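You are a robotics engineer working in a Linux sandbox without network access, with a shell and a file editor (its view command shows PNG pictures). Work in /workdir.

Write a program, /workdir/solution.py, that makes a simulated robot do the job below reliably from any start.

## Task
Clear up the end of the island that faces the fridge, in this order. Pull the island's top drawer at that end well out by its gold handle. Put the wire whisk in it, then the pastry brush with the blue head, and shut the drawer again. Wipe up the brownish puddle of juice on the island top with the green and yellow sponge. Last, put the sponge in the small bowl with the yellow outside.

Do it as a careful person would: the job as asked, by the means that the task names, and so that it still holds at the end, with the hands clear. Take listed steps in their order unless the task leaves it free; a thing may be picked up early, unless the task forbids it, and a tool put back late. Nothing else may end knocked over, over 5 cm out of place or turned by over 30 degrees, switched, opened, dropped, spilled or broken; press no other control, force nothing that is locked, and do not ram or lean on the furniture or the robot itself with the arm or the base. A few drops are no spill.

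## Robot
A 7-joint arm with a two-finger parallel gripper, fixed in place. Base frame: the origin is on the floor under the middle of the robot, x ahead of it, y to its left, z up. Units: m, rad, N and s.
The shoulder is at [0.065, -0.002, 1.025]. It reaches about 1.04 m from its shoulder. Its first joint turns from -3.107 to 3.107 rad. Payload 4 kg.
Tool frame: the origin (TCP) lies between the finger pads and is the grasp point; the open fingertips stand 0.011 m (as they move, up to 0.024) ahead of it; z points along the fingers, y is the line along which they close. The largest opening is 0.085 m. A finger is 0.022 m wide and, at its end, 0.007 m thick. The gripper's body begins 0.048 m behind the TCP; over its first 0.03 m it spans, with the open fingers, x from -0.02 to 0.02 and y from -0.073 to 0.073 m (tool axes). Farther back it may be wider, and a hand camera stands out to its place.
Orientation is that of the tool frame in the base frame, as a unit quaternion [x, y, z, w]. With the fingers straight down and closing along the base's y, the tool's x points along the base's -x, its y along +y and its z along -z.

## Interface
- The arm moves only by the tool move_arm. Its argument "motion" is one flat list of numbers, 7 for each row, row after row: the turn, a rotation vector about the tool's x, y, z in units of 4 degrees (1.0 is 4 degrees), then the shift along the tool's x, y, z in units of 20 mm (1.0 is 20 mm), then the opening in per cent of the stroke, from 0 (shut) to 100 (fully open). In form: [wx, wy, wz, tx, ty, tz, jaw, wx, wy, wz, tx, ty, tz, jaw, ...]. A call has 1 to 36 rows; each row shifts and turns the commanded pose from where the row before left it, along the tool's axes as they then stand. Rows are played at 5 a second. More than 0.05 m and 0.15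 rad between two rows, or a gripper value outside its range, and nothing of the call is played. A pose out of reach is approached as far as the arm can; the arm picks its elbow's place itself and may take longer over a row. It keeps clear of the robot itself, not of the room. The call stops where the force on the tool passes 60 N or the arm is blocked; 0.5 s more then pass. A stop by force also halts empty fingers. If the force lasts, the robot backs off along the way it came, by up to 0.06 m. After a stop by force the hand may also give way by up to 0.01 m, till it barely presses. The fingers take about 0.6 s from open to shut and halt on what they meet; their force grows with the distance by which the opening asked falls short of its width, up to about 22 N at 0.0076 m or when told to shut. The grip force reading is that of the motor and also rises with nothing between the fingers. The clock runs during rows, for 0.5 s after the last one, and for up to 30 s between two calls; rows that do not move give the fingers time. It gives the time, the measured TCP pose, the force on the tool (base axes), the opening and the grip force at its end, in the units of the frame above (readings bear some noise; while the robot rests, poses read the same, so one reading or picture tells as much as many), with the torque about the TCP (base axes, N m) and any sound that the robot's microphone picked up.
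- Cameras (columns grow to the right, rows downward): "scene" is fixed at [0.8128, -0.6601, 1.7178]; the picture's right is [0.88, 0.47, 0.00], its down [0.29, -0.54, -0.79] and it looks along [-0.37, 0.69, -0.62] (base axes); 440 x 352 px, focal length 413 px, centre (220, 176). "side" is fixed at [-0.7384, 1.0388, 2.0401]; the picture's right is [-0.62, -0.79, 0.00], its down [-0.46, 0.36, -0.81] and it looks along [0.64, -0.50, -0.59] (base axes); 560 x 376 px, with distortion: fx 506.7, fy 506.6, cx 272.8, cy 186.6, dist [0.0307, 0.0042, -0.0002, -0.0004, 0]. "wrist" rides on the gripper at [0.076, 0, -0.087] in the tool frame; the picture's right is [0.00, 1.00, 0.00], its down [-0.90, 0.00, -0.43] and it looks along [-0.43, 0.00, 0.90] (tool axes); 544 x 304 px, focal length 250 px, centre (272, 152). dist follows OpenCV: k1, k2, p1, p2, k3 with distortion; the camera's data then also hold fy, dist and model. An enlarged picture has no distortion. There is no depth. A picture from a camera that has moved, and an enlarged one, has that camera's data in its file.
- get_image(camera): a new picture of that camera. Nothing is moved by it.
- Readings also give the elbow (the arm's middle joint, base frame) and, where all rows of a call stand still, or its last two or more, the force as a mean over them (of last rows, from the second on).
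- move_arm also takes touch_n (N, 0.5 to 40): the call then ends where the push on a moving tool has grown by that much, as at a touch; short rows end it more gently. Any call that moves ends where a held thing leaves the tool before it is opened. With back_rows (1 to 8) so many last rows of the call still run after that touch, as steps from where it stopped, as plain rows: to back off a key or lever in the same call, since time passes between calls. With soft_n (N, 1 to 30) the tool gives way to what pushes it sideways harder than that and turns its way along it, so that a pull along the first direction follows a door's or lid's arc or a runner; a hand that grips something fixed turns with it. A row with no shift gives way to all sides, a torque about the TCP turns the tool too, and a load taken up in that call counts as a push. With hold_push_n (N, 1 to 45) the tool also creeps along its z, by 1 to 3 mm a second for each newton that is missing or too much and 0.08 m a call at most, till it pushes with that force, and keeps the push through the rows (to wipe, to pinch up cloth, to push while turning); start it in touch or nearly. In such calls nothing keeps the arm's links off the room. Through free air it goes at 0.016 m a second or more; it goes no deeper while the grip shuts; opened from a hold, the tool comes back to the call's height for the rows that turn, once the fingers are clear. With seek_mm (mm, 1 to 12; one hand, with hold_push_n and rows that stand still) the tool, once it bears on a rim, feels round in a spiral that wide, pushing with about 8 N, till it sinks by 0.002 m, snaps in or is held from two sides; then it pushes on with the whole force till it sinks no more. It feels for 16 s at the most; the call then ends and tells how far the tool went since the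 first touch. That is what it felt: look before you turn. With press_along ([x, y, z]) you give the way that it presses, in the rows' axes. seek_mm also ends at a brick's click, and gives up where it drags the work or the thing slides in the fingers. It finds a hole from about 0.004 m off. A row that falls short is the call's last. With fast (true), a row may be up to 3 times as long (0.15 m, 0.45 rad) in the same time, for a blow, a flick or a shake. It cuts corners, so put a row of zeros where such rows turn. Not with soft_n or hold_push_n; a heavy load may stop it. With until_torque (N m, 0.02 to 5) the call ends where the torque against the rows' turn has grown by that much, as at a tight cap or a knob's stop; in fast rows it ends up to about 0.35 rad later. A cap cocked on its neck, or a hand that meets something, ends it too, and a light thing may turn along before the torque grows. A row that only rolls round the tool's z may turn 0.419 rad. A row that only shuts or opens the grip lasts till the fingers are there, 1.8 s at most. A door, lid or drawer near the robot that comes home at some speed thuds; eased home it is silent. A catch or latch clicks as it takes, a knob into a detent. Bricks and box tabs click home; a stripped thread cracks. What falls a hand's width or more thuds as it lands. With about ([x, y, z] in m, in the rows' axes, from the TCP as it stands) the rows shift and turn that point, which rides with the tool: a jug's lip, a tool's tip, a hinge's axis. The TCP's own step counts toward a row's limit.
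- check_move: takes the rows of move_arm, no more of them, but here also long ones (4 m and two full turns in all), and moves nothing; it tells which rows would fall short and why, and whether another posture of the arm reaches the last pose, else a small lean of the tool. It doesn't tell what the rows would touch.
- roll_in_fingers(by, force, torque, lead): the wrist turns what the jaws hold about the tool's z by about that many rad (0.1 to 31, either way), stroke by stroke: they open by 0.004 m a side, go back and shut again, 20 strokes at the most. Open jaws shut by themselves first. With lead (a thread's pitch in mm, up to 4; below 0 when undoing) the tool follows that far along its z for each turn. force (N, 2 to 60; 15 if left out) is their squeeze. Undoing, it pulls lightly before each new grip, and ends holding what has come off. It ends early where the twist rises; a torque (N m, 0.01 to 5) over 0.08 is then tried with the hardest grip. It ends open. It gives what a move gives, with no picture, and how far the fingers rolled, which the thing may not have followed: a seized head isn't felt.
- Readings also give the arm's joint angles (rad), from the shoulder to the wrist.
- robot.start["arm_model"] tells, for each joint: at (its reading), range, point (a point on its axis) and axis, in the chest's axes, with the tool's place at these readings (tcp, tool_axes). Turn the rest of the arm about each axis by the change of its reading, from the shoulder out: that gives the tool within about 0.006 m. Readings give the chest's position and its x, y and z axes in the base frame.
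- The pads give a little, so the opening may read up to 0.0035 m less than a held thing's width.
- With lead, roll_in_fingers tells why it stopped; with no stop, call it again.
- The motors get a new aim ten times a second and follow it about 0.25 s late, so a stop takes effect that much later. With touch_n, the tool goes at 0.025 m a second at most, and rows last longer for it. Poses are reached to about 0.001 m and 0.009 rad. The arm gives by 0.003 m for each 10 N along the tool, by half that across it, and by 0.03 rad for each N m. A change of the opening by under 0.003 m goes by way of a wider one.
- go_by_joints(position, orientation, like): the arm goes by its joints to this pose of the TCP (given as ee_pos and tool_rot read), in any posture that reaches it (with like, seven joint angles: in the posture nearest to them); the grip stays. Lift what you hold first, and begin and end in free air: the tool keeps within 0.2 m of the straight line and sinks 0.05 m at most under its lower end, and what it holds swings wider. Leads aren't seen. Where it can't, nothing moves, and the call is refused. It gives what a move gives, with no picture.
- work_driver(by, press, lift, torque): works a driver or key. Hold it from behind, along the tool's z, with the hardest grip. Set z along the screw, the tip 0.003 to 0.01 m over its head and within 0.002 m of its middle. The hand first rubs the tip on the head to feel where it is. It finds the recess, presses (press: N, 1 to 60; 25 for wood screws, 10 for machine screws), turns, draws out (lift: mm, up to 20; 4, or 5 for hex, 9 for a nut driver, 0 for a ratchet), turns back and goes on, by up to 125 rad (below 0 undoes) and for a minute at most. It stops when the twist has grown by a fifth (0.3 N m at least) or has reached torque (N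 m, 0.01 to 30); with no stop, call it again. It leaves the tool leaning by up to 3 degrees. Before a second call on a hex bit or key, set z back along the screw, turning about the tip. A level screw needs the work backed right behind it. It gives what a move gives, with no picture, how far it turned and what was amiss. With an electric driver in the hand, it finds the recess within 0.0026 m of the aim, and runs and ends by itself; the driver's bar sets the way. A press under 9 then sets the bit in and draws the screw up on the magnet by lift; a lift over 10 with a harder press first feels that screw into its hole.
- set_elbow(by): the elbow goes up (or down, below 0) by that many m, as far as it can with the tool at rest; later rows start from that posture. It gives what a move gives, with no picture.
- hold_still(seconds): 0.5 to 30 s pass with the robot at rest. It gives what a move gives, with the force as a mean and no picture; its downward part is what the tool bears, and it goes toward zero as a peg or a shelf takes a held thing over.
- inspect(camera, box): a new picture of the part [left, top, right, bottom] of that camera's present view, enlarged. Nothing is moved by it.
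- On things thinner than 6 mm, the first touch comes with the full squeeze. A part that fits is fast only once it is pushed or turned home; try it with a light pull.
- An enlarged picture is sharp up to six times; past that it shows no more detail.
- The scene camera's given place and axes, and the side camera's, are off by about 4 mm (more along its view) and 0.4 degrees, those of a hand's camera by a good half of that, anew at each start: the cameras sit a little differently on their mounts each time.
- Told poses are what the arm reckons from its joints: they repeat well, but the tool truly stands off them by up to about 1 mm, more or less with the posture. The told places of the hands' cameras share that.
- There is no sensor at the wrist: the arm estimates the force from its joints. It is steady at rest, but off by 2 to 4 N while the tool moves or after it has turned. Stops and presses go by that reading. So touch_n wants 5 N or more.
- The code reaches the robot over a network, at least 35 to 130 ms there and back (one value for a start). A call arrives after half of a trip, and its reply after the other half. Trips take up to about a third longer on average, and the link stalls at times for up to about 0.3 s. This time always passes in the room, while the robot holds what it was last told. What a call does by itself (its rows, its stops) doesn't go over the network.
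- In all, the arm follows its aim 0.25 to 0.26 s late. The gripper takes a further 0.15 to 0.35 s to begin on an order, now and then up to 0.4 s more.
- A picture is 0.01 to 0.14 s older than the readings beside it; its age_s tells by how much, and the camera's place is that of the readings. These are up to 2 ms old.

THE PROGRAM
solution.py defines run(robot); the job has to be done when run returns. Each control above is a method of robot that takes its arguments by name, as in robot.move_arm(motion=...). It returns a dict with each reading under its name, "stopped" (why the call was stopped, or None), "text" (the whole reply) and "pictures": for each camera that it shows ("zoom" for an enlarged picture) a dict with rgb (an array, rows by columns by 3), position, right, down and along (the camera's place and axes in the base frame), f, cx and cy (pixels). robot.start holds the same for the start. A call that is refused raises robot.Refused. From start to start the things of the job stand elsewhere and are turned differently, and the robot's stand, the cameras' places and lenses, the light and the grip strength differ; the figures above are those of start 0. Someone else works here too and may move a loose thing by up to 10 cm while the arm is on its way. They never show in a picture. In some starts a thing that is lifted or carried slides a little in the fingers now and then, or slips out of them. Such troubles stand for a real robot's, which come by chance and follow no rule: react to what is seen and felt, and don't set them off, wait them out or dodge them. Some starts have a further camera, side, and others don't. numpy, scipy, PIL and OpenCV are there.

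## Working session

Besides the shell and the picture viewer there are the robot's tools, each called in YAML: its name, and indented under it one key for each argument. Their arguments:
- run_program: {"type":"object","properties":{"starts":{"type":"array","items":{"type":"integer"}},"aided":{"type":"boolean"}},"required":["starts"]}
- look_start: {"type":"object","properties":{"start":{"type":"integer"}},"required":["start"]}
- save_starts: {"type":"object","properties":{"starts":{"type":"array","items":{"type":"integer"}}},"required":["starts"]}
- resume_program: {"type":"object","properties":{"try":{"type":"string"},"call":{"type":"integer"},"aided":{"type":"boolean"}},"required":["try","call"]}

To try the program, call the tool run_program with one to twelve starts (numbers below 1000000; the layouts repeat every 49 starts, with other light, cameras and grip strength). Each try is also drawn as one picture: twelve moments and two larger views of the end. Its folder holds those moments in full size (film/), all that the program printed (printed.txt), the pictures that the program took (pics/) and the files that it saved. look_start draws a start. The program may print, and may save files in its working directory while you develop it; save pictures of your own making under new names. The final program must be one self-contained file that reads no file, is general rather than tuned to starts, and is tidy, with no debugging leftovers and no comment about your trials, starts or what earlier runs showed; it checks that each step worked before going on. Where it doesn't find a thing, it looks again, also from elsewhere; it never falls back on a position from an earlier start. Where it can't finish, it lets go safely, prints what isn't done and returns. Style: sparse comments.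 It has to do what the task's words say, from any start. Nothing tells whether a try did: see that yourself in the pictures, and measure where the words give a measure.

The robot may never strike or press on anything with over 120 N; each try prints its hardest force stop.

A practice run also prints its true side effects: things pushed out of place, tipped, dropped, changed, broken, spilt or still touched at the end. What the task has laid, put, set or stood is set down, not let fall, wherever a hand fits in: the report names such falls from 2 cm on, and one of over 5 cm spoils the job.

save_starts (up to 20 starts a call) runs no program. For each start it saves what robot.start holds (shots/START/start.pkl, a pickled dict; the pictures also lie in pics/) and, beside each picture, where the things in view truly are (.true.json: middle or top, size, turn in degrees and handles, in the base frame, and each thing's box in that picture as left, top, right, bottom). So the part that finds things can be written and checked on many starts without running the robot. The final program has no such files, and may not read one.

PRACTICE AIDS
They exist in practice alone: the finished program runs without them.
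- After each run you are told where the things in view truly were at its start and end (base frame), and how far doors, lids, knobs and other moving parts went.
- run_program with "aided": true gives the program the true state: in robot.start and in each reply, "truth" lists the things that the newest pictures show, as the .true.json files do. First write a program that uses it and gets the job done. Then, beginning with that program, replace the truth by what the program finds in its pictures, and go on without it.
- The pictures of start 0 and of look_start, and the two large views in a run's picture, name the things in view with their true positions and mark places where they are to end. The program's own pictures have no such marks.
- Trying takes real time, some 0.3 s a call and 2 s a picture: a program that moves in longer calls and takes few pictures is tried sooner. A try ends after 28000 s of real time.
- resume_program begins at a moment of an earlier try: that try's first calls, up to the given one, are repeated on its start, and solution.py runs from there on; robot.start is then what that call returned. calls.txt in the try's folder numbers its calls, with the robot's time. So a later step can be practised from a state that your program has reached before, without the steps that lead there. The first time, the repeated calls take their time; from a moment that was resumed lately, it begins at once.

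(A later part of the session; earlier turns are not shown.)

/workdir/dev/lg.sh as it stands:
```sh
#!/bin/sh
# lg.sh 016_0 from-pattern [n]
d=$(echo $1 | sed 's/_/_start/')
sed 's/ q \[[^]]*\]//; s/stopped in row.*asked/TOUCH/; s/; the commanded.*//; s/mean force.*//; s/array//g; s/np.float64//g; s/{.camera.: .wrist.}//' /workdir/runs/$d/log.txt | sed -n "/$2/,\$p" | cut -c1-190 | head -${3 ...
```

```bash
cd /workdir/dev; cat src/d_things.py src/f_run.py src/z_devlog.py rfull.py
```

```text
# ---------------------------------------------------------------- the things' shapes

@dataclass(eq=False)
class Thing:
    """A thing to pick up, in its own axes about the place that its finder gives."""
    name: str
    find: Callable
    shade: Callable     # marks the gripped part in a picture
    span: tuple         # that part's ends,
    width: float        # its width
    height: float       # and the height of its outline
    grips: tuple        # places to grip along it, the best first
    openings: tuple
    squeezed: float     # opening that holds it
    sole: float         # height of the fingertips over its underside
    pitch: float        # best lean of the tool along it
    balls: np.ndarray

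    @property
    def middle(self):
        return (self.balls[:, 0].min() + self.balls[:, 0].max()) / 2

    def refind(self, view, surface, sight):
        """A closer fit of the gripped part, or None where it no longer lies as sighted."""
        flat = Map(view, surface, sight.place[2] - surface.top + self.height, 0.001, sight.place, 0.16)
        shade = np.where(flat.on_top, blur(self.shade(flat), 1.2), np.nan)
        xs, half = np.linspace(*self.span, 40), self.width / 2

        def fit(pose):
            inside = flat.strip(shade, pose, xs, np.linspace(0.001 - half, half - 0.001, 7))
            beside = flat.strip(shade, pose, xs, np.outer([-1, 1], [half + 0.002, half + 0.005]).ravel())
            contrast = inside.mean(0) - beside.mean(0)
            return np.nanmean(contrast) if np.isfinite(contrast).sum() > 10 else 0.0

        angle = np.arctan2(sight.axis @ surface.v, sight.axis @ surface.u)
        found = flat.sighting(*climb(fit, [*flat.grid.half, angle]))
        found.place = at_height(found.place - found.axis * ((found.place - sight.place) @ found.axis), sight.place[2])
        found.axis = unit(at_height(found.axis, sight.axis[2]))
        close = np.linalg.norm(found.place - sight.place) < 0.01 and found.axis @ sight.axis > 0.99
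        return found if close and found.score > 0.35 else None

    def resting(self, sight, neighbours):
        """The sighting, raised and tipped where the thing lies across a neighbour."""
        own, props = Balls(self.balls, sight.place, lying(sight.axis)), np.zeros(len(self.balls))
        for other in neighbours:
            apart, touch = own.centres[:, None] - other.centres, own.radii[:, None] + other.radii
            aside = np.linalg.norm(apart[..., :2], axis=-1)
            rise = np.sqrt(np.maximum(touch ** 2 - aside ** 2, 0)) - apart[..., 2]
            props = np.maximum(props, (rise * (aside < other.radii + 0.002)).max(1))
        x = self.balls[:, 0] - self.grips[0]
        slope = min(np.linspace(-0.4, 0.4, 41), key=lambda k: (props - k * x).max())
        return Sighting(sight.place + UP * (props - slope * self.balls[:, 0]).max(), unit(sight.axis + UP * slope))


WHISK = Thing("whisk", find_whisk, Colours.greyness, (-0.052, 0.052), 0.019, 0.015, (0.025, -0.01), (0.046, 0.032),
              0.0, 0.0015, 10, np.r_[np.linspace([-0.06, 0, 0.0095, 0.0095], [0.06, 0, 0.018, 0.0095], 9),
                                     np.linspace([0.08, 0, 0.02, 0.012], [0.19, 0, 0.028, 0.028], 6)])
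BRUSH = Thing("brush", find_brush, Colours.woodenness, (-0.09, 0.04), 0.019, 0.007, (0.0, 0.025, -0.03), (0.046, 0.032),
              0.0, 0.001, 0, np.r_[np.linspace([-0.095, 0, 0.009, 0.009], [0.04, 0, 0.009, 0.009], 10),
                                   np.linspace([0.055, 0.01, 0.009, 0.009], [0.095, 0.01, 0.009, 0.009], 4),
                                   np.linspace([0.055, -0.01, 0.009, 0.009], [0.095, -0.01, 0.009, 0.009], 4)])
SPONGE = Thing("sponge", find_sponge, Colours.sponginess, (-0.04, 0.04), 0.06, 0.032, (0.0,), (0.085, 0.072),
               0.032, 0.006, 28, np.array([(x, y, 0.016, 0.016) for x in np.linspace(-0.031, 0.031, 5)
                                           for y in (-0.015, 0.015)]))
BOWL_BALLS = np.array([(r * np.cos(a), r * np.sin(a), z, 0.005) for a in np.radians(np.arange(0, 360, 10))
                       for r, z in ((0.072, 0.064), (0.066, 0.046), (0.054, 0.028))])


@dataclass
class Hold:
    """A way to hold a thing: the tool's pose in the thing's axes."""
    thing: Thing
    tcp: np.ndarray
    rot: np.ndarray
    roll: float
    opening: float
    cost: float = 0.0

    def pose(self, place, axes):
        return place + axes @ self.tcp, axes @ self.rot

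    def approach(self, sight, distance):
        """The pose so far short of the grip."""
        p, rot = self.pose(sight.place, lying(sight.axis))
        return p + turn(sight.axis, self.roll) @ UP * distance, rot

    def load(self):
        """The thing's balls in the tool frame."""
        return np.c_[(self.thing.balls[:, :3] - self.tcp) @ self.rot, self.thing.balls[:, 3]]

    def slid(self, view, p, rot):
        """How far the utensil has shifted along itself in the fingers."""
        thing, axes = self.thing, rot @ self.rot.T
        grid = Grid(p + axes @ (thing.height * UP - self.tcp), (0.16, 0.1), 0.001, axes[:, 0], axes[:, 1])
        rgb, seen = view.sample(grid.points)
        rows = np.abs(np.abs(grid.y[:, 0]) - 0.006) < 0.0025
        profile = ((thing.shade(Colours(rgb, seen)) - 0.55) * seen)[rows].mean(0)
        return max(np.arange(-0.08, 0.081, 0.002), key=lambda shift: -100 * abs(shift) + profile[
            (grid.x[0] > thing.span[0] + shift - 0.005) & (grid.x[0] < thing.span[1] + shift + 0.005)].sum())

    def with_hand(self):
        return np.r_[self.load(), hand_balls(self.thing.squeezed or self.thing.width + 0.01)]


def holds(thing, sight, neighbours):
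    """For each lean of the tool, the hold that best keeps clear of the neighbours."""
    for flip, pitch, roll in itertools.product((1, -1), (-28, -14, 0, 14, 28, 42), (0, 14, -14, 28, -28)):
        rot = turn([1, 0, 0], roll) @ frame(-UP, np.array([flip, 0, 0])) @ turn([0, 1, 0], pitch)
        clear = []
        for (i, grip), (j, opening) in itertools.product(enumerate(thing.grips), enumerate(thing.openings)):
            point = np.array([grip, 0, min(thing.height, 0.02)])
            depth = max(Balls(hand_balls(w), point, rot).reach(-UP) for w in (opening, thing.squeezed or thing.width))
            hold = Hold(thing, point + rot[:, 2] * (depth + thing.sole) / rot[2, 2], rot, roll, opening)
            room = Balls(hand_balls(opening), *hold.approach(sight, 0)).room(neighbours)
            hold.cost = (abs(pitch - thing.pitch) / 50 + 0.3 * (pitch < 0) + abs(roll) * (2 - j) / 40
                         + 0.2 * (i + j) + 100 * max(0, 0.008 - room))
            clear += [hold] * bool(room > -0.008)
        if clear:
            yield min(clear, key=lambda hold: hold.cost)


class Drawer:
    """Its parts are measured from the middle of the handle, in the island's axes."""

    FACE, INSIDE, FLOOR = 0.027, 0.048, -0.053

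    def __init__(self, island, handle):
        self.island, self.home, self.out = island, handle, 0.0
        self.contents = []

    def handle(self, out=None):
        return self.home - self.island.v * (self.out if out is None else out)

    def box(self, low, high):
        return Box(low, high, self.handle(), self.island.axes)

    def bulk(self):
        return self.box([-0.395, self.FACE, -0.085], [0.395, self.out + self.INSIDE, 0.07])

    def walls(self):
        return [self.box([-0.395, self.FACE, -0.085], [0.395, self.INSIDE, 0.07]),
                self.box([-0.38, self.INSIDE, -0.06], [0.38, 0.06, 0.04]),
                self.box([-0.38, self.INSIDE, -0.06], [-0.348, 0.6, 0.04]),
                self.box([0.348, self.INSIDE, -0.06], [0.38, 0.6, 0.04]),
                self.island.box([0, 0, -0.03], [3, 1, 0])]

    def gap(self):
        """Width of the slot between the front and the top's edge."""
        return -self.island.local(self.handle())[1] - self.INSIDE

    def floor(self):
        return Island(self.handle() + self.island.axes @ [-0.348, 0.06, self.FLOOR], self.island.u, (0.696, 0.45))

    def free_run(self):
        """How far it can come out before its front meets the robot's pedestal."""
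        edge = np.linspace([-0.395, self.FACE, -0.08], [0.395, self.FACE, -0.08], 400) @ self.island.axes.T
        return next((out for out in np.arange(0, 0.46, 0.002) if PLATE.distance(self.handle(out) + edge).min() < 0.001),
                    0.46)

    def inside(self, view):
        """The view, cut down to what shows through the slot."""
        front = [self.handle() + self.island.axes @ [u, self.INSIDE + 0.004, 0.07] for u in (-0.36, 0.36)]
        for z in (0, -0.03):
            edge = [self.island.point(self.island.local(p)[0], -0.004, z) for p in front]
            view.open = view.open & view.outline(np.array(front + edge))
        return view

    def note_contents(self, view):
        floor = self.floor()
        flat = Map(view, floor, 0.01, 0.003)
        odd = ((np.abs(flat.red) > 0.15) | (np.abs(flat.yellow) > 0.2)) & flat.seen & floor.holds(flat.grid.points, 0.015)
        for blob in blobs(morph(odd, cv2.MORPH_OPEN, 5), 60):
            at = floor.local(flat.grid.points[blob])
            self.contents.append(floor.box(at.min(0) - [0, 0.05, 0.01], at.max(0) + [0, 0.05, 0.03]))


def run(robot):
    job, undone = Job(robot), []

    def step(name, action, *arguments):
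        try:
            action(*arguments)
            return True
        except (Trouble, robot.Refused) as trouble:
            undone.append(f"{name} ({trouble})")
            job.let_go()
            return False

    if step("the whole job", job.survey):
        if step("pulling the drawer well out and putting the whisk and the brush in", job.open_drawer):
            for thing in (WHISK, BRUSH):
                step(f"putting the {thing.name} in the drawer", job.stow, thing)
        if job.drawer and job.drawer.out > 0.003:
            step("shutting the drawer", job.shut_drawer)
        step("wiping up the juice", job.wipe)
        step("putting the sponge in the bowl", job.put_sponge_away)
    print("Not done: " + "; ".join(undone) if undone else "All done.")


np.set_printoptions(precision=4, suppress=True, linewidth=220)
def log(*a):
    with open('log.txt', 'a') as f: print(*a, file=f)
class Spy:
    def __init__(s, r):
        s.r = r; s.start = r.start; s.Refused = r.Refused; s.n = 0; s.truth = {}; s.tag = ''; s.pics = []; s.extra = None; s.up(r.start)
    def up(s, o):
        if 'ee_pos' in o: s.p = np.array(o['ee_pos']); s.R = Rotation.from_quat(o['tool_rot']).as_matrix()
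        for t in o.get('truth', []):
            old = s.truth.get(t['name']); s.truth[t['name']] = t; c = np.array(t.get('centre', 0))
            if old and 'drawer' not in t['name'] and 'glove' not in t['name'] and np.abs(c - old['centre']).max() > .002:
                log('   MOVED', s.n, t['name'], c, 'by', np.round((c - old['centre']) * 1000), 'in tool', np.round((c - s.p) @ s.R * 1000), t.get('yaw'))
    def save(s):
        import pickle
        pickle.dump(dict(pics=s.pics, truth=s.truth, extra=s.extra), open('meta.pkl', 'wb'))
    def __getattr__(s, name):
        def f(**k):
            opts = {a: b for a, b in k.items() if a not in ('motion', 'position', 'orientation', 'like')}
            try: o = getattr(s.r, name)(**k)
            except s.Refused as e:
                log('REFUSED', name, opts, e); raise
            s.n += 1; s.up(o)
            if 'ee_pos' in o:
                extra = [l for l in o['text'].split('\n') if l.split(':')[0] not in ('time_s','ee_pos','tool_rot','ft_force','moment','gripper_width','grip_force','joint angles','elbow','chest position','chest axes',"joints allow a turn about the tool's z of")]
                log(f"#{s.n} {o['time_s']} {name[:4]}", len(k.get('motion', [])) // 7, opts or '', o['ee_pos'], 'F', o['ft_force'], 'w', o['gripper_width'], o['grip_force'], 'q', np.round(o['joint angles'], 2),
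                    ('dq %.2f' % np.abs(np.array(k['like']) - o['joint angles']).max()) if 'like' in k else '', ' | '.join(extra)[:170])
            elif name == 'check_move': log(f'#{s.n}', name, o['text'][:170])
            else:
                log(f'#{s.n}', name, opts)
                for c, p in o['pictures'].items(): s.pics.append((s.tag, s.n, c, [float(x) for x in p['position']], o.get('truth')))
            return o
        return f
_run=run
def run(robot):
    import traceback, time
    robot=Spy(robot); t0=time.process_time(); J=[]
    def wrap(o,n,show):
        f=getattr(o,n)
        def g(*a,**k):
            t=time.process_time(); r=f(*a,**k); log('   >',n,show(r),'%.1fs'%(time.process_time()-t)); return r
        setattr(o,n,g)
    def stage(n):
        f=getattr(Job,n)
        def g(j,*a):
            J[:]=[j]; robot.tag=a[0].name if a else n.split('_')[0]; log('==',robot.tag); n0=robot.n
            try: return f(j,*a)
            except Exception: log(traceback.format_exc()); raise
            finally: print(robot.n-n0,end=' ')
        setattr(Job,n,g)
    S=lambda s: s and (s.place,s.axis,round(float(s.score),2))
    wrap(Hold,'slid',lambda r:round(r,3)); wrap(Thing,'refind',S); wrap(Job,'locate',S); wrap(Thing,'resting',lambda s:(round(s.place[2],3),round(s.axis[2],2)))
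    wrap(Job,'juice_left',lambda r:None if r is None else (len(r),r.mean(0))); wrap(Job,'follow_bowl',str); wrap(Job,'sponge_in_bowl',str)
    wrap(Arm,'rank',lambda r:(len(r),r and round(float(r[0][0]),2)))
    for t in (WHISK,BRUSH): 
        def g(view,surface,f=t.find,t=t):
            r=f(view,surface)
            if surface.top<.8: log('   > in drawer',t.name,S(r))
            return r
        t.find=g
    i0=Trouble.__init__
    def init(s,*a): i0(s,*a); log('   !!',type(s).__name__,*a)
    Trouble.__init__=init
    for n in 'survey open_drawer stow shut_drawer wipe put_sponge_away'.split(): stage(n)
    try: _run(robot)
    finally:
        j=J[0]; robot.extra=dict(mount=j.mount,island=j.island and (j.island.corner,j.island.u),puddle=j.puddle); robot.save()
```

```bash
cd /workdir/dev; sed -n 1,270p src/e_job.py
```

```text
# ---------------------------------------------------------------- the job

class Job:
    def __init__(self, robot):
        self.robot, self.arm = robot, Arm(robot)
        self.mount = np.zeros(6)
        self.views = [View(picture) for name, picture in robot.start["pictures"].items() if name != "wrist"]
        self.island = self.drawer = self.bowl = self.puddle = self.hold = self.taken_at = None
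        self.sighted = {}

    # ------------------------------------------------------------ looking

    def surroundings(self):
        """What the arm keeps off on its ways: the island, the low things on it and the tall ones at its back."""
        if self.island is None:
            return [Box([-2, -2, 0], [2, 2, USUAL_TOP + 0.09])]
        box = self.island.box
        return [box([0, 0, -1], [3, 1, 0]), box([0.02, 0.03, 0], [3, 1, 0.055]), box([0, 0.66, 0], [3, 1, 0.24]),
                *([self.drawer.bulk()] if self.drawer else [])]

    def neighbours(self, thing):
        shapes = [Balls(other.balls, sight.place, lying(sight.axis))
                  for other, sight in self.sighted.items() if other is not thing]
        return shapes + ([] if self.bowl is None else [Balls(BOWL_BALLS, self.bowl, np.eye(3))])

    def picture(self):
        view = View(self.robot.get_image(camera="wrist")["pictures"]["wrist"]).mounted(self.mount)
        if self.hold:
            view.hide(Balls(self.hold.load(), self.arm.p, self.arm.rot))
        return view.hide_fingers(self.arm.p, self.arm.rot, self.arm.width)

    def look_from(self, poses, costs):
        self.arm.opening = STROKE
        self.arm.begin([[pose] for pose in poses], costs, self.surroundings(), 400 // len(poses))
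        return self.picture()

    def look(self, target, distance, heading=0, slant=0):
        """A picture of a place on the top, as nearly from this heading and slant as the arm allows."""
        out, poses, costs = unit(level(target - self.arm.chain.shoulder)), [], []
        for lean, yaw in itertools.product((-24, -12, 0, 12, 24, 36), range(-120, 121, 30)):
            poses.append(camera_pose(target, turn(np.cross(out, UP), lean) @ -UP, distance, turn(UP, yaw) @ out))
            costs.append(abs(lean - slant) / 30 + abs(yaw - heading) / 120)
        return self.look_from(poses, costs)

    def search(self, find, near=None, distance=0.36):
        """Look at the place where a thing was, then all over the island's end, till find gives something."""
        stations = [] if near is None else [(near, distance, 0, 0), (near, distance + 0.07, 70, 20)]
        stations += [(self.island.point(u, v), 0.42, heading, 10)
                     for u, v, heading in ((0.15, 0.4, -40), (0.42, 0.42, 0), (0.45, 0.15, 30), (0.15, 0.13, 0))]
        for station in stations:
            try:
                found = find(self.look(*station))
            except Trouble:
                continue
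            if found is not None:
                return found
        return None

    def spot(self, thing, view):
        """Find the thing in the view, and note where its neighbours now are."""
        for other in self.sighted.keys() - {thing}:
            self.sighted[other] = other.find(view, self.island) or self.sighted[other]
        self.follow_bowl(view)
        return thing.find(view, self.island)

    def follow_bowl(self, view):
        """Tells whether the view shows the bowl near its last place."""
        rim = None if self.bowl is None else next(find_rims(view, self.island, self.bowl, 0.2), None)
        if rim:
            self.bowl = rim.place
        return bool(rim)

    def locate(self, thing):
        """Where the thing lies now, from a picture that has it well in the middle."""
        sight = self.sighted.pop(thing, None)
        for _ in range(3):
            near = sight and sight.place + sight.axis * thing.middle
            sight = self.search(lambda view: self.spot(thing, view), near)
            if sight is None:
                return None
            self.sighted[thing] = sight
            if near is not None and np.linalg.norm(sight.place + sight.axis * thing.middle - near) < 0.06:
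                break
        return sight

    def find_bowl(self, view):
        return next((rim.place for rim in find_rims(view, self.island)
                     if rim.score > 0.5 and yellow_outside([view, *self.views], rim.place) > 0.008), None)

    def survey(self):
        """Find the island and the things on it."""
        shoulder = self.arm.chain.shoulder
        guesses = [guess_work_place(view, shoulder) for view in self.views]
        guesses += [at_height(shoulder + turn(UP, a) @ [0.5, 0, 0], USUAL_TOP) for a in (30, -15, 75, -60)]
        for centre in (guess for guess in guesses if guess is not None):
            out = unit(level(centre - shoulder))
            views = [self.look(centre + 0.2 * out, 0.42), self.look(centre - 0.08 * out + 0.15 * np.cross(out, UP), 0.42),
                     self.look(centre, 0.42, 30)]
            self.island = find_island(views, at_height(centre, top_height(views, centre)), shoulder)
            if self.island:
                break
        else:
            raise Trouble("the island's corner was not found")
        centre = at_height(centre, self.feel_top(views[-1], centre))
        self.mount = mount_offset(views, centre)
        views = [view.mounted(self.mount) for view in views]
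        self.island = Island(at_height(self.island.corner, centre[2]), self.island.u)
        views.append(self.look(self.island.point(0.3, 0.38), 0.42, slant=12))
        self.island = find_island(views, centre, shoulder) or self.island
        self.views += views
        for thing in (WHISK, BRUSH, SPONGE):
            sights = [sight for view in views if (sight := thing.find(view, self.island))]
            if sights:
                self.sighted[thing] = max(sights, key=lambda sight: sight.score)
        for view in views:
            self.note_puddle(view)
        self.bowl = self.find_bowl(views[-1])
        if self.bowl is None:
            self.bowl = self.search(self.find_bowl)

    def feel_top(self, view, near):
        """The top's height, by a touch on bare stone if there is some in reach."""
        arm = self.arm
        for spot in bare_spots(view, self.island, near):
            rot = frame(-UP, level(spot - arm.chain.shoulder))
            touch = spot + UP * tip_reach(0)
            ranked = arm.rank([[(touch + UP * 0.09, rot), (touch, rot)]], [0], self.surroundings())
            arm.opening = 0.0
            if not ranked or not arm.travel(ranked[0][2], self.surroundings()):
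                continue
            arm.move(touch + UP * 0.04, rot)
            arm.move(touch - UP * 0.025, rot, step=0.002, touch_n=6)
            height, touched = arm.p[2] - tip_reach(0), arm.stopped
            arm.move(touch + UP * 0.09, rot)
            if touched and abs(height - spot[2]) < 0.02:
                return height
        return self.island.top

    # ------------------------------------------------------------ the drawer

    def find_handle(self, out=0.0):
        island, eyes, marks = self.island, [], []
        for u, dip in ((0.42, 50), (0.42, 25), (0.3, 38), (0.55, 38), (0.42, 15)):
            along = turn(island.u, -dip) @ island.v
            rolls = range(-90, 91, 30)
            poses = [camera_pose(island.point(u, -out - 0.01, -0.11), along, 0.3, turn(along, r) @ UP) for r in rolls]
            try:
                view = self.look_from(poses, [0] * len(poses))
            except Trouble:
                continue
            mark = find_bar(view, island, out)
            if mark is None:
                continue
            for eye, other in zip(eyes, marks):
                handle, miss = cross_rays([eye, view.position], [other, mark])
                if miss < 0.006 and abs(island.local(handle)[1] + out) < 0.06:
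                    return handle
            eyes.append(view.position)
            marks.append(mark)
        raise Trouble("the drawer's handle was not found")

    def slide_drawer(self, goals, stop):
        """Take the handle to the first of these travels that the arm can do, creeping up to a stop expected there."""
        arm, drawer, v = self.arm, self.drawer, self.island.v
        arm.opening, plans = 0.034, []
        for side, dip, yaw in itertools.product((1, -1), (12, 24, 34), (-40, -20, 0, 20, 40)):
            rot = frame(turn(self.island.u, -dip) @ v, side * self.island.u) @ turn([0, 1, 0], yaw)
            depth = max(Balls(hand_balls(w), np.zeros(3), rot).reach(v) for w in (arm.opening, 0.012))
            grip = drawer.handle() - v * max(0, depth + 0.004 - drawer.FACE)
            for goal in goals:
                way = [(grip - rot[:, 2] * 0.08, rot), (grip, rot)]
                way += between(way[-1], (grip + v * (drawer.out - goal), rot), 3)
                plans.append((way + [(way[-1][0] - rot[:, 2] * 0.04, rot)], goal,
                              abs(dip - 20) / 30 + abs(yaw) / 60 + 15 * abs(goal - goals[0])))
        ways, goals, costs = zip(*plans)
        index = arm.begin(ways, costs, self.surroundings()[:3] if goals[0] < drawer.out else self.surroundings(), 6,
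                          self.surroundings())
        (grip, rot), goal, start = ways[index][1], goals[index], drawer.out
        arm.move(grip - rot[:, 2] * 0.035, rot)
        if arm.move(grip, rot, step=0.005, touch_n=8):
            arm.grip(0)
        held = 0.006 < arm.width < 0.02
        if held:
            grip, way = arm.p, np.sign(goal - start)
            creep = abs(goal - stop) < 0.015
            legs = [(stop - way * 0.015, 0.005, 18), (stop + way * 0.012, 0.0015, 7)] if creep else [(goal, 0.005, 18)]
            for out, step, force in legs:
                if way * (out - start) > 0 and not arm.move(grip + v * (start - out), rot, step=step, touch_n=force):
                    break
            if arm.stopped and way > 0:
                arm.move(arm.p + v * 0.0015, rot)
            drawer.out, held = start + (grip - arm.p) @ v, arm.width > 0.006
        arm.grip(0.034)
        arm.move(arm.p - rot[:, 2] * 0.05, rot)
        return held

    def work_drawer(self, goals, stop):
        for _ in range(3):
            if self.slide_drawer(goals, stop):
                if min(goals) - 0.02 < self.drawer.out < max(goals) + (0.02 if stop else 0.005):
                    return
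            else:
                self.drawer.out = max(0, (self.drawer.home - self.find_handle(self.drawer.out)) @ self.island.v)
        raise Trouble(f"the drawer stays {self.drawer.out:.2f} m out")

    def look_into_drawer(self, u=0.36):
        drawer, island = self.drawer, self.island
        target, poses, costs = drawer.floor().point(u, drawer.gap() / 2), [], []
        for lean, yaw in itertools.product((-8, 4, 14), range(0, 360, 30)):
            poses.append(camera_pose(target, turn(island.u, lean) @ -UP, 0.45, turn(UP, yaw) @ island.v))
            costs.append(abs(lean - 4) / 20 + abs(np.sin(np.radians(yaw))))
        return drawer.inside(self.look_from(poses, costs))

    def open_drawer(self):
        self.drawer = Drawer(self.island, self.find_handle())
        stop = self.drawer.free_run()
        self.work_drawer([min(stop, 0.4)] + [out for out in (0.35, 0.3, 0.25) if out < stop - 0.02], stop)
        if self.drawer.gap() < 0.135:
            raise Trouble(f"it meets the robot's pedestal after {self.drawer.out:.2f} m, which leaves no room for the hand")
        self.drawer.note_contents(self.look_into_drawer())

    def shut_drawer(self):
        self.work_drawer([0.0], 0.0)

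    # ------------------------------------------------------------ picking and carrying

    def take(self, thing, onward):
        """Pick the thing up in the hold that suits one of the ways that onward(sight, hold) offers; gives that way."""
        arm = self.arm
        for _ in range(5):
            sight = self.locate(thing)
            if sight is None:
                raise Missing(f"the {thing.name} was not found")
            sight = thing.resting(sight, self.neighbours(thing))
            options = list(holds(thing, sight, self.neighbours(thing)))
            starts = [[hold.approach(sight, 0.08), hold.approach(sight, 0)] for hold in options]
            ranked = arm.rank(starts, [hold.cost for hold in options], self.surroundings(), 6)
            plans = [(options[k], starts[k] + way, options[k].cost + cost)
                     for _, k, _ in ranked[:12] for way, cost in onward(sight, options[k])]
            arm.opening = thing.openings[0]
            hold, way, _ = plans[arm.begin([p[1] for p in plans], [p[2] for p in plans], self.surroundings(), 5)]
            sight = thing.refind(self.picture(), self.island, sight)
            if sight is None:
                continue
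            arm.opening = hold.opening
            if arm.move(*hold.approach(sight, 0.04)) and arm.move(*hold.approach(sight, 0), step=0.005, touch_n=8):
                arm.grip(thing.squeezed)
                if self.feels(thing) and (thing is SPONGE or abs(hold.slid(self.picture(), arm.p, arm.rot)) < 0.03):
                    self.hold, self.taken_at = hold, (arm.p, arm.rot)
                    return way[2:]
                arm.grip(hold.opening)
            arm.move(*hold.approach(sight, 0.08))
        raise Trouble(f"the {thing.name} could not be gripped")

    def feels(self, thing):
        if thing.squeezed:
            return self.arm.squeeze > 2
        return abs(self.arm.width - thing.width) < 0.007

    def check_hold(self):
        """Raises Slipped where the thing is gone, and notes where it was lost."""
        hold, arm = self.hold, self.arm
        if not self.feels(hold.thing):
            axes = arm.rot @ hold.rot.T
            self.sighted[hold.thing] = Sighting(at_height(arm.p - axes @ hold.tcp, self.island.top), unit(level(axes[:, 0])))
            self.hold = None
            raise Slipped(f"the {hold.thing.name} slipped out")
```

```bash
cd /workdir/dev; sed -n 271,530p src/e_job.py
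```

```text
    def carry(self, way, step=0.03, **options):
        arrived = self.arm.follow(way, step, **options)
        self.check_hold()
        if not arrived:
            raise Trouble(f"the arm was stopped while carrying the {self.hold.thing.name}")

    def let_go(self):
        """Set what is held back where it was taken, and lift the hand clear."""
        arm = self.arm
        if self.hold:
            p, rot = self.taken_at
            arm.follow(self.skim((at_height(p, max(arm.p[2], p[2] + 0.03)), rot))[0][:-1], step=0.03)
            arm.move(at_height(arm.p, p[2] - 0.004), step=0.005, touch_n=6)
            arm.grip(self.hold.thing.width + 0.012)
            self.hold = None
        if self.island and arm.p[2] < self.island.top + 0.1:
            arm.move(at_height(arm.p, self.island.top + 0.11))

    def persist(self, action):
        """Try again after a slip or a stop."""
        for left in range(7, -1, -1):
            try:
                return action()
            except Trouble as trouble:
                if not left or isinstance(trouble, Missing):
                    raise
                self.let_go()

    # ------------------------------------------------------------ the utensils

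    def ways_into_drawer(self, sight, hold):
        """Ways that lay the utensil along the slot. A leaning hand lays it farther back, which leaves more room."""
        island, drawer, thing = self.island, self.drawer, hold.thing
        floor, gap, balls = drawer.floor(), drawer.gap(), hold.with_hand()
        lanes = [gap / 2] if gap < 0.2 else [0.085, gap - 0.09]
        for side in (1, -1):
            berths = []
            for lean, u, lane in itertools.product((0, 14), np.arange(0.045, 0.32, 0.035), lanes):
                axes = turn(island.u, lean) @ lying(side * island.u) @ turn([1, 0, 0], -hold.roll)
                p, rot = hold.pose(floor.point(u + np.ptp(thing.balls[:, 0]) / 2 - side * thing.middle, 0), axes)
                knuckles = island.local(p - 0.068 * rot[:, 2])
                gate = p + island.axes @ [0, -lane - knuckles[1], -0.038 - knuckles[2]]
                hand = Balls(balls, gate, rot)
                rise, sink = island.top + 0.03 + hand.reach(-UP), -floor.top - hand.reach(-UP)
                down = gate + sink * (0.4 * island.v * (gap < 0.2) - UP)
                room = min(hand.room(drawer.walls(), rise * UP), hand.room(drawer.walls(), down - gate))
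                if room > 0.001:
                    cost = 30 * max(0, 0.02 - room) + 60 * max(0, 0.012 - Balls(balls, down, rot).room(drawer.contents))
                    cost += lane + (0.4 * (lean > 0) if thing is BRUSH else 0.4 * (lean == 0 and gap < 0.2) + u)
                    berths.append((cost, [(gate + rise * UP, rot), (gate, rot), (down, rot)]))
            for cost, descent in sorted(berths, key=lambda berth: berth[0])[:8]:
                (over, rot), lift = descent[0], hold.approach(sight, 0.03)
                edge = over + island.v * (0.07 - island.local(over)[1])
                way, rise = self.clear_over(hold, [lift, *between(lift, (edge, rot), 3), descent[0]])
                yield way + descent[1:], cost + 5 * rise

    def clear_over(self, hold, way):
        """The way, raised just so far that the held thing passes over the others, and by how much."""
        load, neighbours = hold.load(), self.neighbours(hold.thing)
        centres = np.array([Balls(load, *pose).centres for a, b in zip(way, way[1:]) for pose in between(a, b, 5)])
        rise = next((z for z in (0, 0.016, 0.035) if clearance(centres + UP * z, load[:, 3], neighbours).min() > 0.011),
                    0.055)
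        return [(p + UP * rise, rot) for p, rot in way], rise

    def lay_in_drawer(self, thing):
        arm = self.arm
        way = self.take(thing, self.ways_into_drawer)
        hold = self.hold
        self.carry([(way[0][0], arm.rot)], step=0.015)
        self.carry(way[1:-2])
        rot = way[-1][1]
        axes, slid = rot @ hold.rot.T, hold.slid(self.picture(), arm.p, arm.rot)
        over, gate, down = (p - axes[:, 0] * slid for p, _ in way[-3:])
        if abs(slid) < 0.05:
            arm.follow([(over, rot), (gate, rot), (down, rot), (down - 0.008 * UP, rot)], step=0.005, touch_n=7)
        laid = self.feels(thing) and arm.p[2] < down[2] + 0.018
        if laid:
            self.drawer.contents.append(Balls(thing.balls, way[-1][0] - axes @ hold.tcp, axes))
            arm.grip(thing.width + 0.011)
            self.hold = None
            del self.sighted[thing]
        arm.follow([(gate, rot)] * bool(arm.p[2] < gate[2]) + [(over, rot)], step=0.02)
        if not laid:
            self.carry(way[-4::-1])
            raise Trouble(f"the {thing.name} does not go into the drawer")

    def stow(self, thing):
        try:
            self.persist(lambda: self.lay_in_drawer(thing))
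        except Missing:
            pass
        if not any(thing.find(self.look_into_drawer(u), self.drawer.floor()) for u in (0.25, 0.45)):
            raise Trouble(f"the {thing.name} is not seen in the drawer")

    # ------------------------------------------------------------ the sponge

    def facing(self, hold, place, yaw):
        """Axes of the sponge at which the hand leans back toward the robot, but for yaw."""
        out = turn(UP, yaw) @ level(place - self.arm.chain.shoulder)
        return lying(out) @ lying(level(hold.rot[:, 2] + 0.1 * hold.rot[:, 0])).T

    def ways_into_bowl(self, hold, start):
        """The sponge is tipped along the bowl's curve where the hand must lean more to reach it."""
        rim = [Balls(BOWL_BALLS, self.bowl, np.eye(3))]
        across = np.cross(self.bowl - self.arm.chain.shoulder, UP)
        for yaw, tip, short in itertools.product((0, -35, 35), (0, 12, 24, 36), (0.002, 0.014)):
            tilt = turn(across, tip)
            p, rot = hold.pose(self.bowl + UP * (BOWL_RADIUS + short) - 0.048 * tilt @ UP,
                               tilt @ self.facing(hold, self.bowl, yaw))
            room = min(Balls(hand_balls(width), p, rot).room(rim, 0.06 * UP) for width in (SPONGE.squeezed, 0.07))
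            over = p + UP * (self.bowl[2] + BOWL_HEIGHT + 0.018 + Balls(hold.with_hand(), p, rot).reach(-UP))
            high = (at_height(start[0], self.bowl[2] + BOWL_HEIGHT + 0.018 + hold.tcp[2]), start[1])
            if room > 0:
                yield ([high, *between(high, (over, rot), 3), (p, rot)],
                       abs(yaw) / 200 + tip / 40 + 30 * short + 60 * max(0, 0.008 - room))

    def ways_with_sponge(self, sight, hold):
        lift, centre = hold.approach(sight, 0.03), sight.place if self.puddle is None else self.puddle.mean(0)
        way = [lift, *between(lift, hold.pose(centre, self.facing(hold, centre, 0)), 3)]
        if self.bowl is None:
            return [(way, 0)]
        return [(way + onward, cost) for onward, cost in self.ways_into_bowl(hold, way[-1])]

    def take_sponge(self):
        if not self.hold:
            self.take(SPONGE, self.ways_with_sponge)
            self.carry([(self.arm.p + 0.025 * UP, self.arm.rot)], step=0.015)

    def best_of(self, plans):
        """Of plans (way, cost, ...), the best that the arm can go from where it is."""
        ranked = self.arm.rank([plan[0] for plan in plans], [plan[1] for plan in plans], self.surroundings(), stay=True)
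        if not ranked:
            raise Trouble("the arm finds no way there")
        return plans[ranked[0][1]]

    def skim(self, pose):
        """A low way for the held thing to this pose, and its cost."""
        here = (self.arm.p, self.arm.rot)
        way, rise = self.clear_over(self.hold, [here, *between(here, pose, 3)])
        turning = Rotation.from_matrix(here[1].T @ pose[1]).magnitude()
        return way + [pose], 10 * rise + 0.2 * turning + np.linalg.norm(pose[0] - here[0])

    def scrub(self, juice, depth):
        """Draw the sponge broadside to and fro over the points, in overlapping lanes."""
        hold, centre, plans = self.hold, at_height(juice.mean(0), self.island.top), []
        for yaw, overrun in itertools.product(range(-90, 91, 30), (0.015, 0.0)):
            axes, corners = self.facing(hold, centre, yaw), []
            x, y, _ = ((juice - centre) @ axes).T
            spread = max(np.ptp(x) - 0.05, 0)
            for k, lane in enumerate((x.min() + x.max() + np.linspace(-spread, spread, int(np.ceil(spread / 0.05)) + 1)) / 2):
                ys = y[np.abs(x - lane) < max(0.04, np.abs(x - lane).min() + 0.001)]
                corners += [(lane, end, -depth) for end in (ys.min() - overrun, ys.max() + overrun)[::(-1) ** k]]
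            strokes = [hold.pose(centre + axes @ corner, axes) for corner in corners]
            room = min(Balls(hold.with_hand(), *a).room(self.neighbours(SPONGE), b[0] - a[0])
                       for a, b in zip(strokes, strokes[1:]))
            way, cost = self.skim((strokes[0][0] + 0.02 * UP, strokes[0][1]))
            cost += 100 * max(0, 0.015 - room) - 30 * overrun
            plans.append((way + strokes[:2] + strokes[-2:], cost, way, strokes))
        _, _, way, strokes = self.best_of(plans)
        self.carry(way)
        self.carry(strokes + [(strokes[-1][0] + 0.025 * UP, strokes[-1][1])], step=0.012)

    def peeks(self, place):
        """Pictures of a place past the held sponge, from one side after another."""
        hold, stands = self.hold, [(-0.05, 0.14, 0.065), (-0.05, -0.14, 0.065), (-0.13, 0.0, 0.09)]
        while stands:
            plans = []
            for stand, yaw, tip in itertools.product(stands, (-45, 0, 45), (0, 15, 30)):
                axes, tilt = self.facing(hold, place, yaw), turn(np.cross(place - self.arm.chain.shoulder, UP), tip)
                way, cost = self.skim(hold.pose(place + tilt @ lying(level(axes @ hold.rot[:, 0])) @ stand, tilt @ axes))
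                if Balls(hold.with_hand(), *way[-2]).room(self.surroundings()[:1]) > 0.015:
                    plans.append((way[:-1], cost + 10 * stand[2] + tip / 40, stand))
            try:
                way, _, stand = self.best_of(plans)
            except Trouble:
                return
            stands.remove(stand)
            self.carry(way)
            yield self.picture()

    def juice_left(self, before):
        """Points that are still brown, but for the stone's own specks."""
        grid, centre = before.grid, at_height(self.puddle.mean(0), self.island.top)
        from_puddle = spatial.cKDTree(self.puddle).query(grid.points)[0]
        specks = morph(before.juice() & (from_puddle > 0.004), cv2.MORPH_DILATE, 5)
        unseen, left = from_puddle < 0.045, np.zeros(grid.x.shape, bool)
        for view in self.peeks(centre):
            flat = Map(view, self.island, 0.001, grid.step, centre, 0.16)
            left |= flat.juice() & unseen
            unseen &= flat.glare() | ~flat.seen
            if unseen[from_puddle < 0.02].mean() < 0.08:
                break
        if unseen[from_puddle < 0.002].mean() > 0.6:
            return self.puddle
        drops = blobs(morph(left & ~specks, cv2.MORPH_OPEN, 3), 20)
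        return grid.points[np.any(drops, 0)] if drops else None

    def note_puddle(self, view):
        """Keeps the largest outline, since glare hides parts of it. Gives the view if it shows the puddle."""
        puddle = find_puddle(view, self.island)
        if puddle is not None and (self.puddle is None or len(puddle) > len(self.puddle)):
            self.puddle = puddle
        return None if puddle is None else view

    def wipe(self):
        view = self.search(self.note_puddle, None if self.puddle is None else self.puddle.mean(0), 0.3)
        if self.puddle is None:
            raise Missing("the puddle was not found")
        before, juice = Map(view or self.views[-1], self.island, 0.001, 0.0015, self.puddle.mean(0), 0.16), self.puddle

        def one_round():
            self.take_sponge()
            self.scrub(juice, depth)
            return self.juice_left(before)

        for depth in (0.0, 0.001, 0.002, 0.003):
            juice = self.persist(one_round)
            if juice is None:
                return
        raise Trouble("some juice is left")

    def sponge_in_bowl(self):
        view = self.search(lambda view: view if self.follow_bowl(view) else None, self.bowl)
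        if view is None:
            raise Missing("the bowl is not where it was")
        flat = Map(view, self.island, 0.055, 0.002, self.bowl, 0.2)
        off_centre = np.hypot(flat.grid.x, flat.grid.y)
        return any((off_centre[blob] < BOWL_RADIUS).mean() > 0.95
                   for blob in blobs(morph(flat.sponginess() & flat.seen, cv2.MORPH_OPEN, 7), 400))

    def lay_in_bowl(self):
        arm, hand_free = self.arm, not self.hold
        if hand_free and self.sponge_in_bowl():
            return
        self.take_sponge()
        if not any(self.follow_bowl(view) for view in self.peeks(self.bowl + BOWL_HEIGHT * UP)) and not hand_free:
            raise Trouble("the bowl is not seen past the sponge")
        way, _ = self.best_of(list(self.ways_into_bowl(self.hold, (arm.p, arm.rot))))
        (over, rot), (down, _) = way[-2:]
        self.carry(way[:-1])
        arm.move(down, rot, step=0.005, touch_n=6)
        rims = find_rims(self.picture(), self.island, self.bowl, 0.2, least=0.06)
        if arm.p[2] < down[2] + 0.02 and any(np.linalg.norm(rim.place - self.bowl) < 0.02 for rim in rims):
            arm.grip(0.07)
            self.hold = None
        arm.move(over + 0.03 * UP, rot, step=0.02)
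        if self.hold or not self.sponge_in_bowl():
            raise Trouble("the sponge is not seen in the bowl")

    def put_sponge_away(self):
        if self.bowl is None:
            raise Missing("the yellow bowl was not found")
        self.persist(self.lay_in_bowl)
```

```bash
cd /workdir/dev; ./lg.sh 020_91 '== whisk' 30; ls ../runs/020_start91 ../runs/020_start91/pics | head -80; sed -n 36,46p ../runs/020_start91/calls.txt | cut -c1-200
```

```text
== whisk
   > rank (17, 0.6) 0.2s
#36 92.0 move 12  [0.6216, 0.4017, 1.1363] F [5.4, 0.3, -3.1] w 0.0851 0.0  
#37 95.0 move 12  [0.3901, 0.6362, 1.2072] F [4.0, 1.1, -2.1] w 0.0851 0.1  
#38 96.3 go_b 0  [0.3906, 0.6369, 1.2064] F [4.5, 0.3, -3.5] w 0.0851 0.2 dq 0.04 
#39 get_image 
   > follow_bowl True 0.1s
   > rank (17, 0.45) 0.2s
#40 100.3 move 4  [0.3309, 0.671, 1.1484] F [4.2, -0.1, -1.8] w 0.0851 0.1  
#41 get_image 
   > follow_bowl True 0.1s
   > locate (([0.372 , 0.6928, 0.9096]), ([-0.0346,  0.9994,  0.    ]), 1.07) 5.2s
   > resting ((0.91), (0.0)) 0.0s
   > rank (15, 0.49) 0.2s
   > rank (72, 0.79) 1.0s
   MOVED 42 whisk [0.308 0.787 0.926] by [-62.  17. -11.] in tool [ 26. -61. 116.] 114.0
#42 111.1 move 8  [0.3718, 0.7112, 1.0158] F [4.2, -0.7, -3.0] w 0.0465 0.0  
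   MOVED 43 whisk [0.291 0.782 0.922] by [-17.  -5.  -4.] in tool [ 21. -78. 118.] 120.0
#43 get_image 
   > refind None 0.1s
   > rank (17, 0.5) 0.2s
   MOVED 44 whisk [-0.273  0.908  0.025] by [-564.  126. -897.] in tool [-591. -652.  954.] 151.0
#44 113.7 move 8  [0.3338, 0.6712, 1.1478] F [3.9, 0.8, -3.9] w 0.0851 0.1  heard: thud
   MOVED 45 whisk [-0.274  0.905  0.025] by [-1. -3.  0.] in tool [-594. -652.  952.] 151.0
#45 get_image 
   > follow_bowl True 0.1s
   > rank (15, 0.47) 0.2s
#46 119.1 move 12  [0.3473, 0.6053, 1.1962] F [6.5, -0.6, -3.8] w 0.0851 0.1  
#47 get_image 
   > follow_bowl True 0.1s
../runs/020_start91:
calls.txt
film
film.png
log.txt
meta.pkl
pics
printed.txt
solution.py

../runs/020_start91/pics:
000_scene.json
000_scene.png
000_side.json
000_side.png
000_wrist.json
000_wrist.png
004_wrist.json
004_wrist.png
006_wrist.json
006_wrist.png
010_wrist.json
010_wrist.png
019_wrist.json
019_wrist.png
024_wrist.json
024_wrist.png
028_wrist.json
028_wrist.png
046_wrist.json
046_wrist.png
051_wrist.json
051_wrist.png
054_wrist.json
054_wrist.png
057_wrist.json
057_wrist.png
059_wrist.json
059_wrist.png
062_wrist.json
062_wrist.png
066_wrist.json
066_wrist.png
068_wrist.json
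068_wrist.png
071_wrist.json
071_wrist.png
077_wrist.json
077_wrist.png
081_wrist.json
081_wrist.png
084_wrist.json
084_wrist.png
087_wrist.json
087_wrist.png
089_wrist.json
089_wrist.png
094_wrist.json
094_wrist.png
097_wrist.json
097_wrist.png
108_wrist.json
108_wrist.png
129_wrist.json
129_wrist.png
131_wrist.json
131_wrist.png
135_wrist.json
135_wrist.png
144_wrist.json
144_wrist.png
146_wrist.json
146_wrist.png
149_wrist.json
149_wrist.png
155_wrist.json
155_wrist.png
36 92.0 s move_arm
37 95.0 s move_arm
38 96.3 s go_by_joints
39 96.3 s get_image
40 100.3 s move_arm
41 100.3 s get_image
42 111.1 s move_arm
43 111.2 s get_image
44 113.7 s move_arm
45 113.8 s get_image
46 119.1 s move_arm
```

```bash
cd /workdir/dev; cat pv.py; cat data.py; cat t21.py; cat wv.py
```

```text
from data import *
import sys
ims=[]
for a in sys.argv[3:]:
    d,ns=a.split(':'); P,_=pics(d.replace('_','_start'))
    for n in ns.split(','):
        for k in ([k for k in P if int(n.split('-')[0])<=k<=int(n.split('-')[1])] if '-' in n else [int(n)]):
            im=loadpic(P[k])['rgb'].copy(); cv2.putText(im,f'{d} #{k}',(3,16),0,.6,(255,0,0),2); ims.append(im)
sheet(ims,int(sys.argv[1]),float(sys.argv[2]))
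from common import *
import glob,os,time
exec(''.join(open(f).read() for f in sorted(glob.glob('/workdir/dev/src/[a-y]_*.py'))))
def mkview(path,width=0.085):
    p=loadpic(path); v=View(p)
    Rc=np.c_[-p['down'],p['right'],p['along']]; R=Rc@turn([0,1,0],CAMERA_TILT)
    return v.hide_fingers(p['position']-R@CAMERA_AT,R,width)
def runs(pat='00[89]_*'):
    for d in sorted(glob.glob('/workdir/runs/'+pat)):
        if not os.path.exists(d+'/meta.pkl'): continue
        m=pickle.load(open(d+'/meta.pkl','rb')); fs=sorted(glob.glob(d+'/pics/*_wrist.png'))[1:]
        V={t[0]:mkview(f) for t,f in zip(m['pics'],fs)}
        T=m['truth']; dr=T['left top drawer']; h=np.array(dr['handles'][0]); v=-unit(dr['axis']); u=np.cross(v,UP)
        yield d.split('start')[1],V,T,h,u,v
def sheet(ims,nc,k=1):
    ims=[np.clip(i,0,255).astype(np.uint8) for i in ims]; ims=[np.dstack([i]*3) if i.ndim==2 else i for i in ims]
    h=max(i.shape[0] for i in ims)+2; w=max(i.shape[1] for i in ims)+2; nr=(len(ims)+nc-1)//nc
    M=np.zeros((nr*h,nc*w,3),np.uint8)
    for j,im in enumerate(ims): M[j//nc*h:j//nc*h+im.shape[0],j%nc*w:j%nc*w+im.shape[1]]=im
    cv2.imwrite('/workdir/dev/v.png',cv2.resize(M[:,:,::-1],None,fx=k,fy=k,interpolation=cv2.INTER_AREA if k<1 else cv2.INTER_NEAREST))
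def err(s,t,off=0.):
    if s is None: return '   --    '
    if 'yaw' in t: a=turn(UP,t['yaw'])@[1,0,0]; per=360
    else: c=np.array(t['corners']); a=unit(level(max([c[1]-c[0],c[2]-c[1]],key=np.linalg.norm))); per=180
    d=s.place-(np.array(t['centre'])+a*off); an=(np.degrees(np.arctan2(np.cross(a,s.axis)[2],a@s.axis))+per/2)%per-per/2
    return f"{d@a*1e3:3.0f}{d@np.cross(UP,a)*1e3:3.0f}"+('   ' if 'bowl' in t['name'] else f"{an:4.0f}")+f"({s.score:.2f})"
def cal():
    for (n,V,T,h,u,v),(m,c,uu) in zip(runs(),pickle.load(open('/workdir/dev/cal.pkl','rb'))):
        yield n,{k:x.mounted(m) for k,x in V.items()},T,Island(c,uu)
def pics(d):
    d='/workdir/runs/'+d; m=pickle.load(open(d+'/meta.pkl','rb')); fs=sorted(glob.glob(d+'/pics/*_wrist.png'))[1:]
    return {t[1]:f for t,f in zip([t for t in m['pics'] if t[2]=='wrist'],fs)},m
def allviews(pat='01[3-9]_*'):
    """(run, call, tag, view, island, truth) of every wrist picture"""
    for d in sorted(glob.glob('/workdir/runs/'+pat)):
        if not os.path.exists(d+'/meta.pkl'): continue
        n=os.path.basename(d); P,m=pics(n); e=m.get('extra')
        if not e or not e['island']: continue
        isl=Island(*e['island']); T={}
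        for tag,k,c,pos,tr in m['pics'][::-1]:
            for t in tr or []: T[t['name']]=t
        for tag,k,c,pos,tr in m['pics']:
            for t in tr or []: T[t['name']]=t
            if c=='wrist': yield n.replace('start',''),k,tag,(lambda f=P[k],w=0.085: mkview(f,w).mounted(e['mount'])),isl,{**m['truth'],**T,'_now':[t['name'] for t in tr or []]}
def saved():
    for r,k,tag,vd,ii,T in pickle.load(open('/tmp/views.pkl','rb')):
        v=View.__new__(View); v.__dict__=vd; yield r,k,tag,v,Island(*ii),T
from data import *
ims=[]
for r,k,tag,v,isl,T in saved():
    if tag in('bowl','put') or r=='015_5': continue
    c=isl.point(.29,.27); G=Grid(c,.06,.004); rgb,seen=v.sample(G.points)
    if not seen.all(): continue
    p=find_puddle(v,isl)
    if p is None or len(p)<1200:
        f=Map(v,isl,.001,.001,c,.075); im=f.rgb.astype(np.uint8).copy(); cv2.putText(im,f'{r} {k} {0 if p is None else len(p)}',(2,11),0,.45,(255,0,0),1); ims+=[im,f.juice()*255]
print(len(ims)); sheet(ims[:32],8)
# wv.py 017 : puddle area before / after, rectified
from data import *
import sys
ims=[]
for d in sorted(glob.glob(f'/workdir/runs/{sys.argv[1]}_*')):
    n=os.path.basename(d); L=list(allviews(n)); pud=pics(n)[1]['extra']['puddle']
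    if pud is None: continue
    G=Grid(pud.mean(0),.075,.001); best={}
    lg=open(d+'/log.txt').read().split('== wipe')[1]
    import re
    ks=[int(x) for x in re.findall(r'#(\d+) get_image[^\n]*\n(?:   MOVED[^\n]*\n)*   > juice_left',lg)]
    k0=int(re.search(r'#(\d+) get_image',lg).group(1))
    for r,k,tag,V,isl,T in L:
        if k==k0 or k in ks:
            im=V().sample(G.points)[0].astype(np.uint8).copy(); cv2.putText(im,f'{r} {k}',(2,11),0,.45,(255,0,0),1); ims.append(im)
sheet(ims,8)
```

```bash
cd /workdir/dev; python3 pv.py 2 1 020_91:39,41,43,45; grep -n MOVED ../runs/020_start91/log.txt | head; grep -h "MOVED" ../runs/0[12]*/log.txt | wc -l
```

```text
63:   MOVED 42 whisk [0.308 0.787 0.926] by [-62.  17. -11.] in tool [ 26. -61. 116.] 114.0
65:   MOVED 43 whisk [0.291 0.782 0.922] by [-17.  -5.  -4.] in tool [ 21. -78. 118.] 120.0
69:   MOVED 44 whisk [-0.273  0.908  0.025] by [-564.  126. -897.] in tool [-591. -652.  954.] 151.0
71:   MOVED 45 whisk [-0.274  0.905  0.025] by [-1. -3.  0.] in tool [-594. -652.  952.] 151.0
136:   MOVED 74 pastry brush [0.659 0.438 0.945] by [-1.  2. 29.] in tool [-1. -0. 22.] 31.0
138:   MOVED 75 pastry brush [0.651 0.248 0.945] by [  -8. -190.    0.] in tool [-1.  0. 23.] 0.0
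142:   MOVED 77 pastry brush [0.652 0.247 0.772] by [   1.   -1. -173.] in tool [-1.  0. 23.] 0.0
144:   MOVED 78 pastry brush [0.652 0.248 0.748] by [  0.   1. -24.] in tool [-1. -0. 22.] 0.0
165:   MOVED 94 pastry brush [0.652 0.424 0.748] by [  0. 176.   0.] in tool [-179.  -87.  284.] 0.0
167:   MOVED 95 pastry brush [0.652 0.604 0.748] by [  0. 180.   0.] in tool [-178.  -88.  283.] 0.0
1275
```

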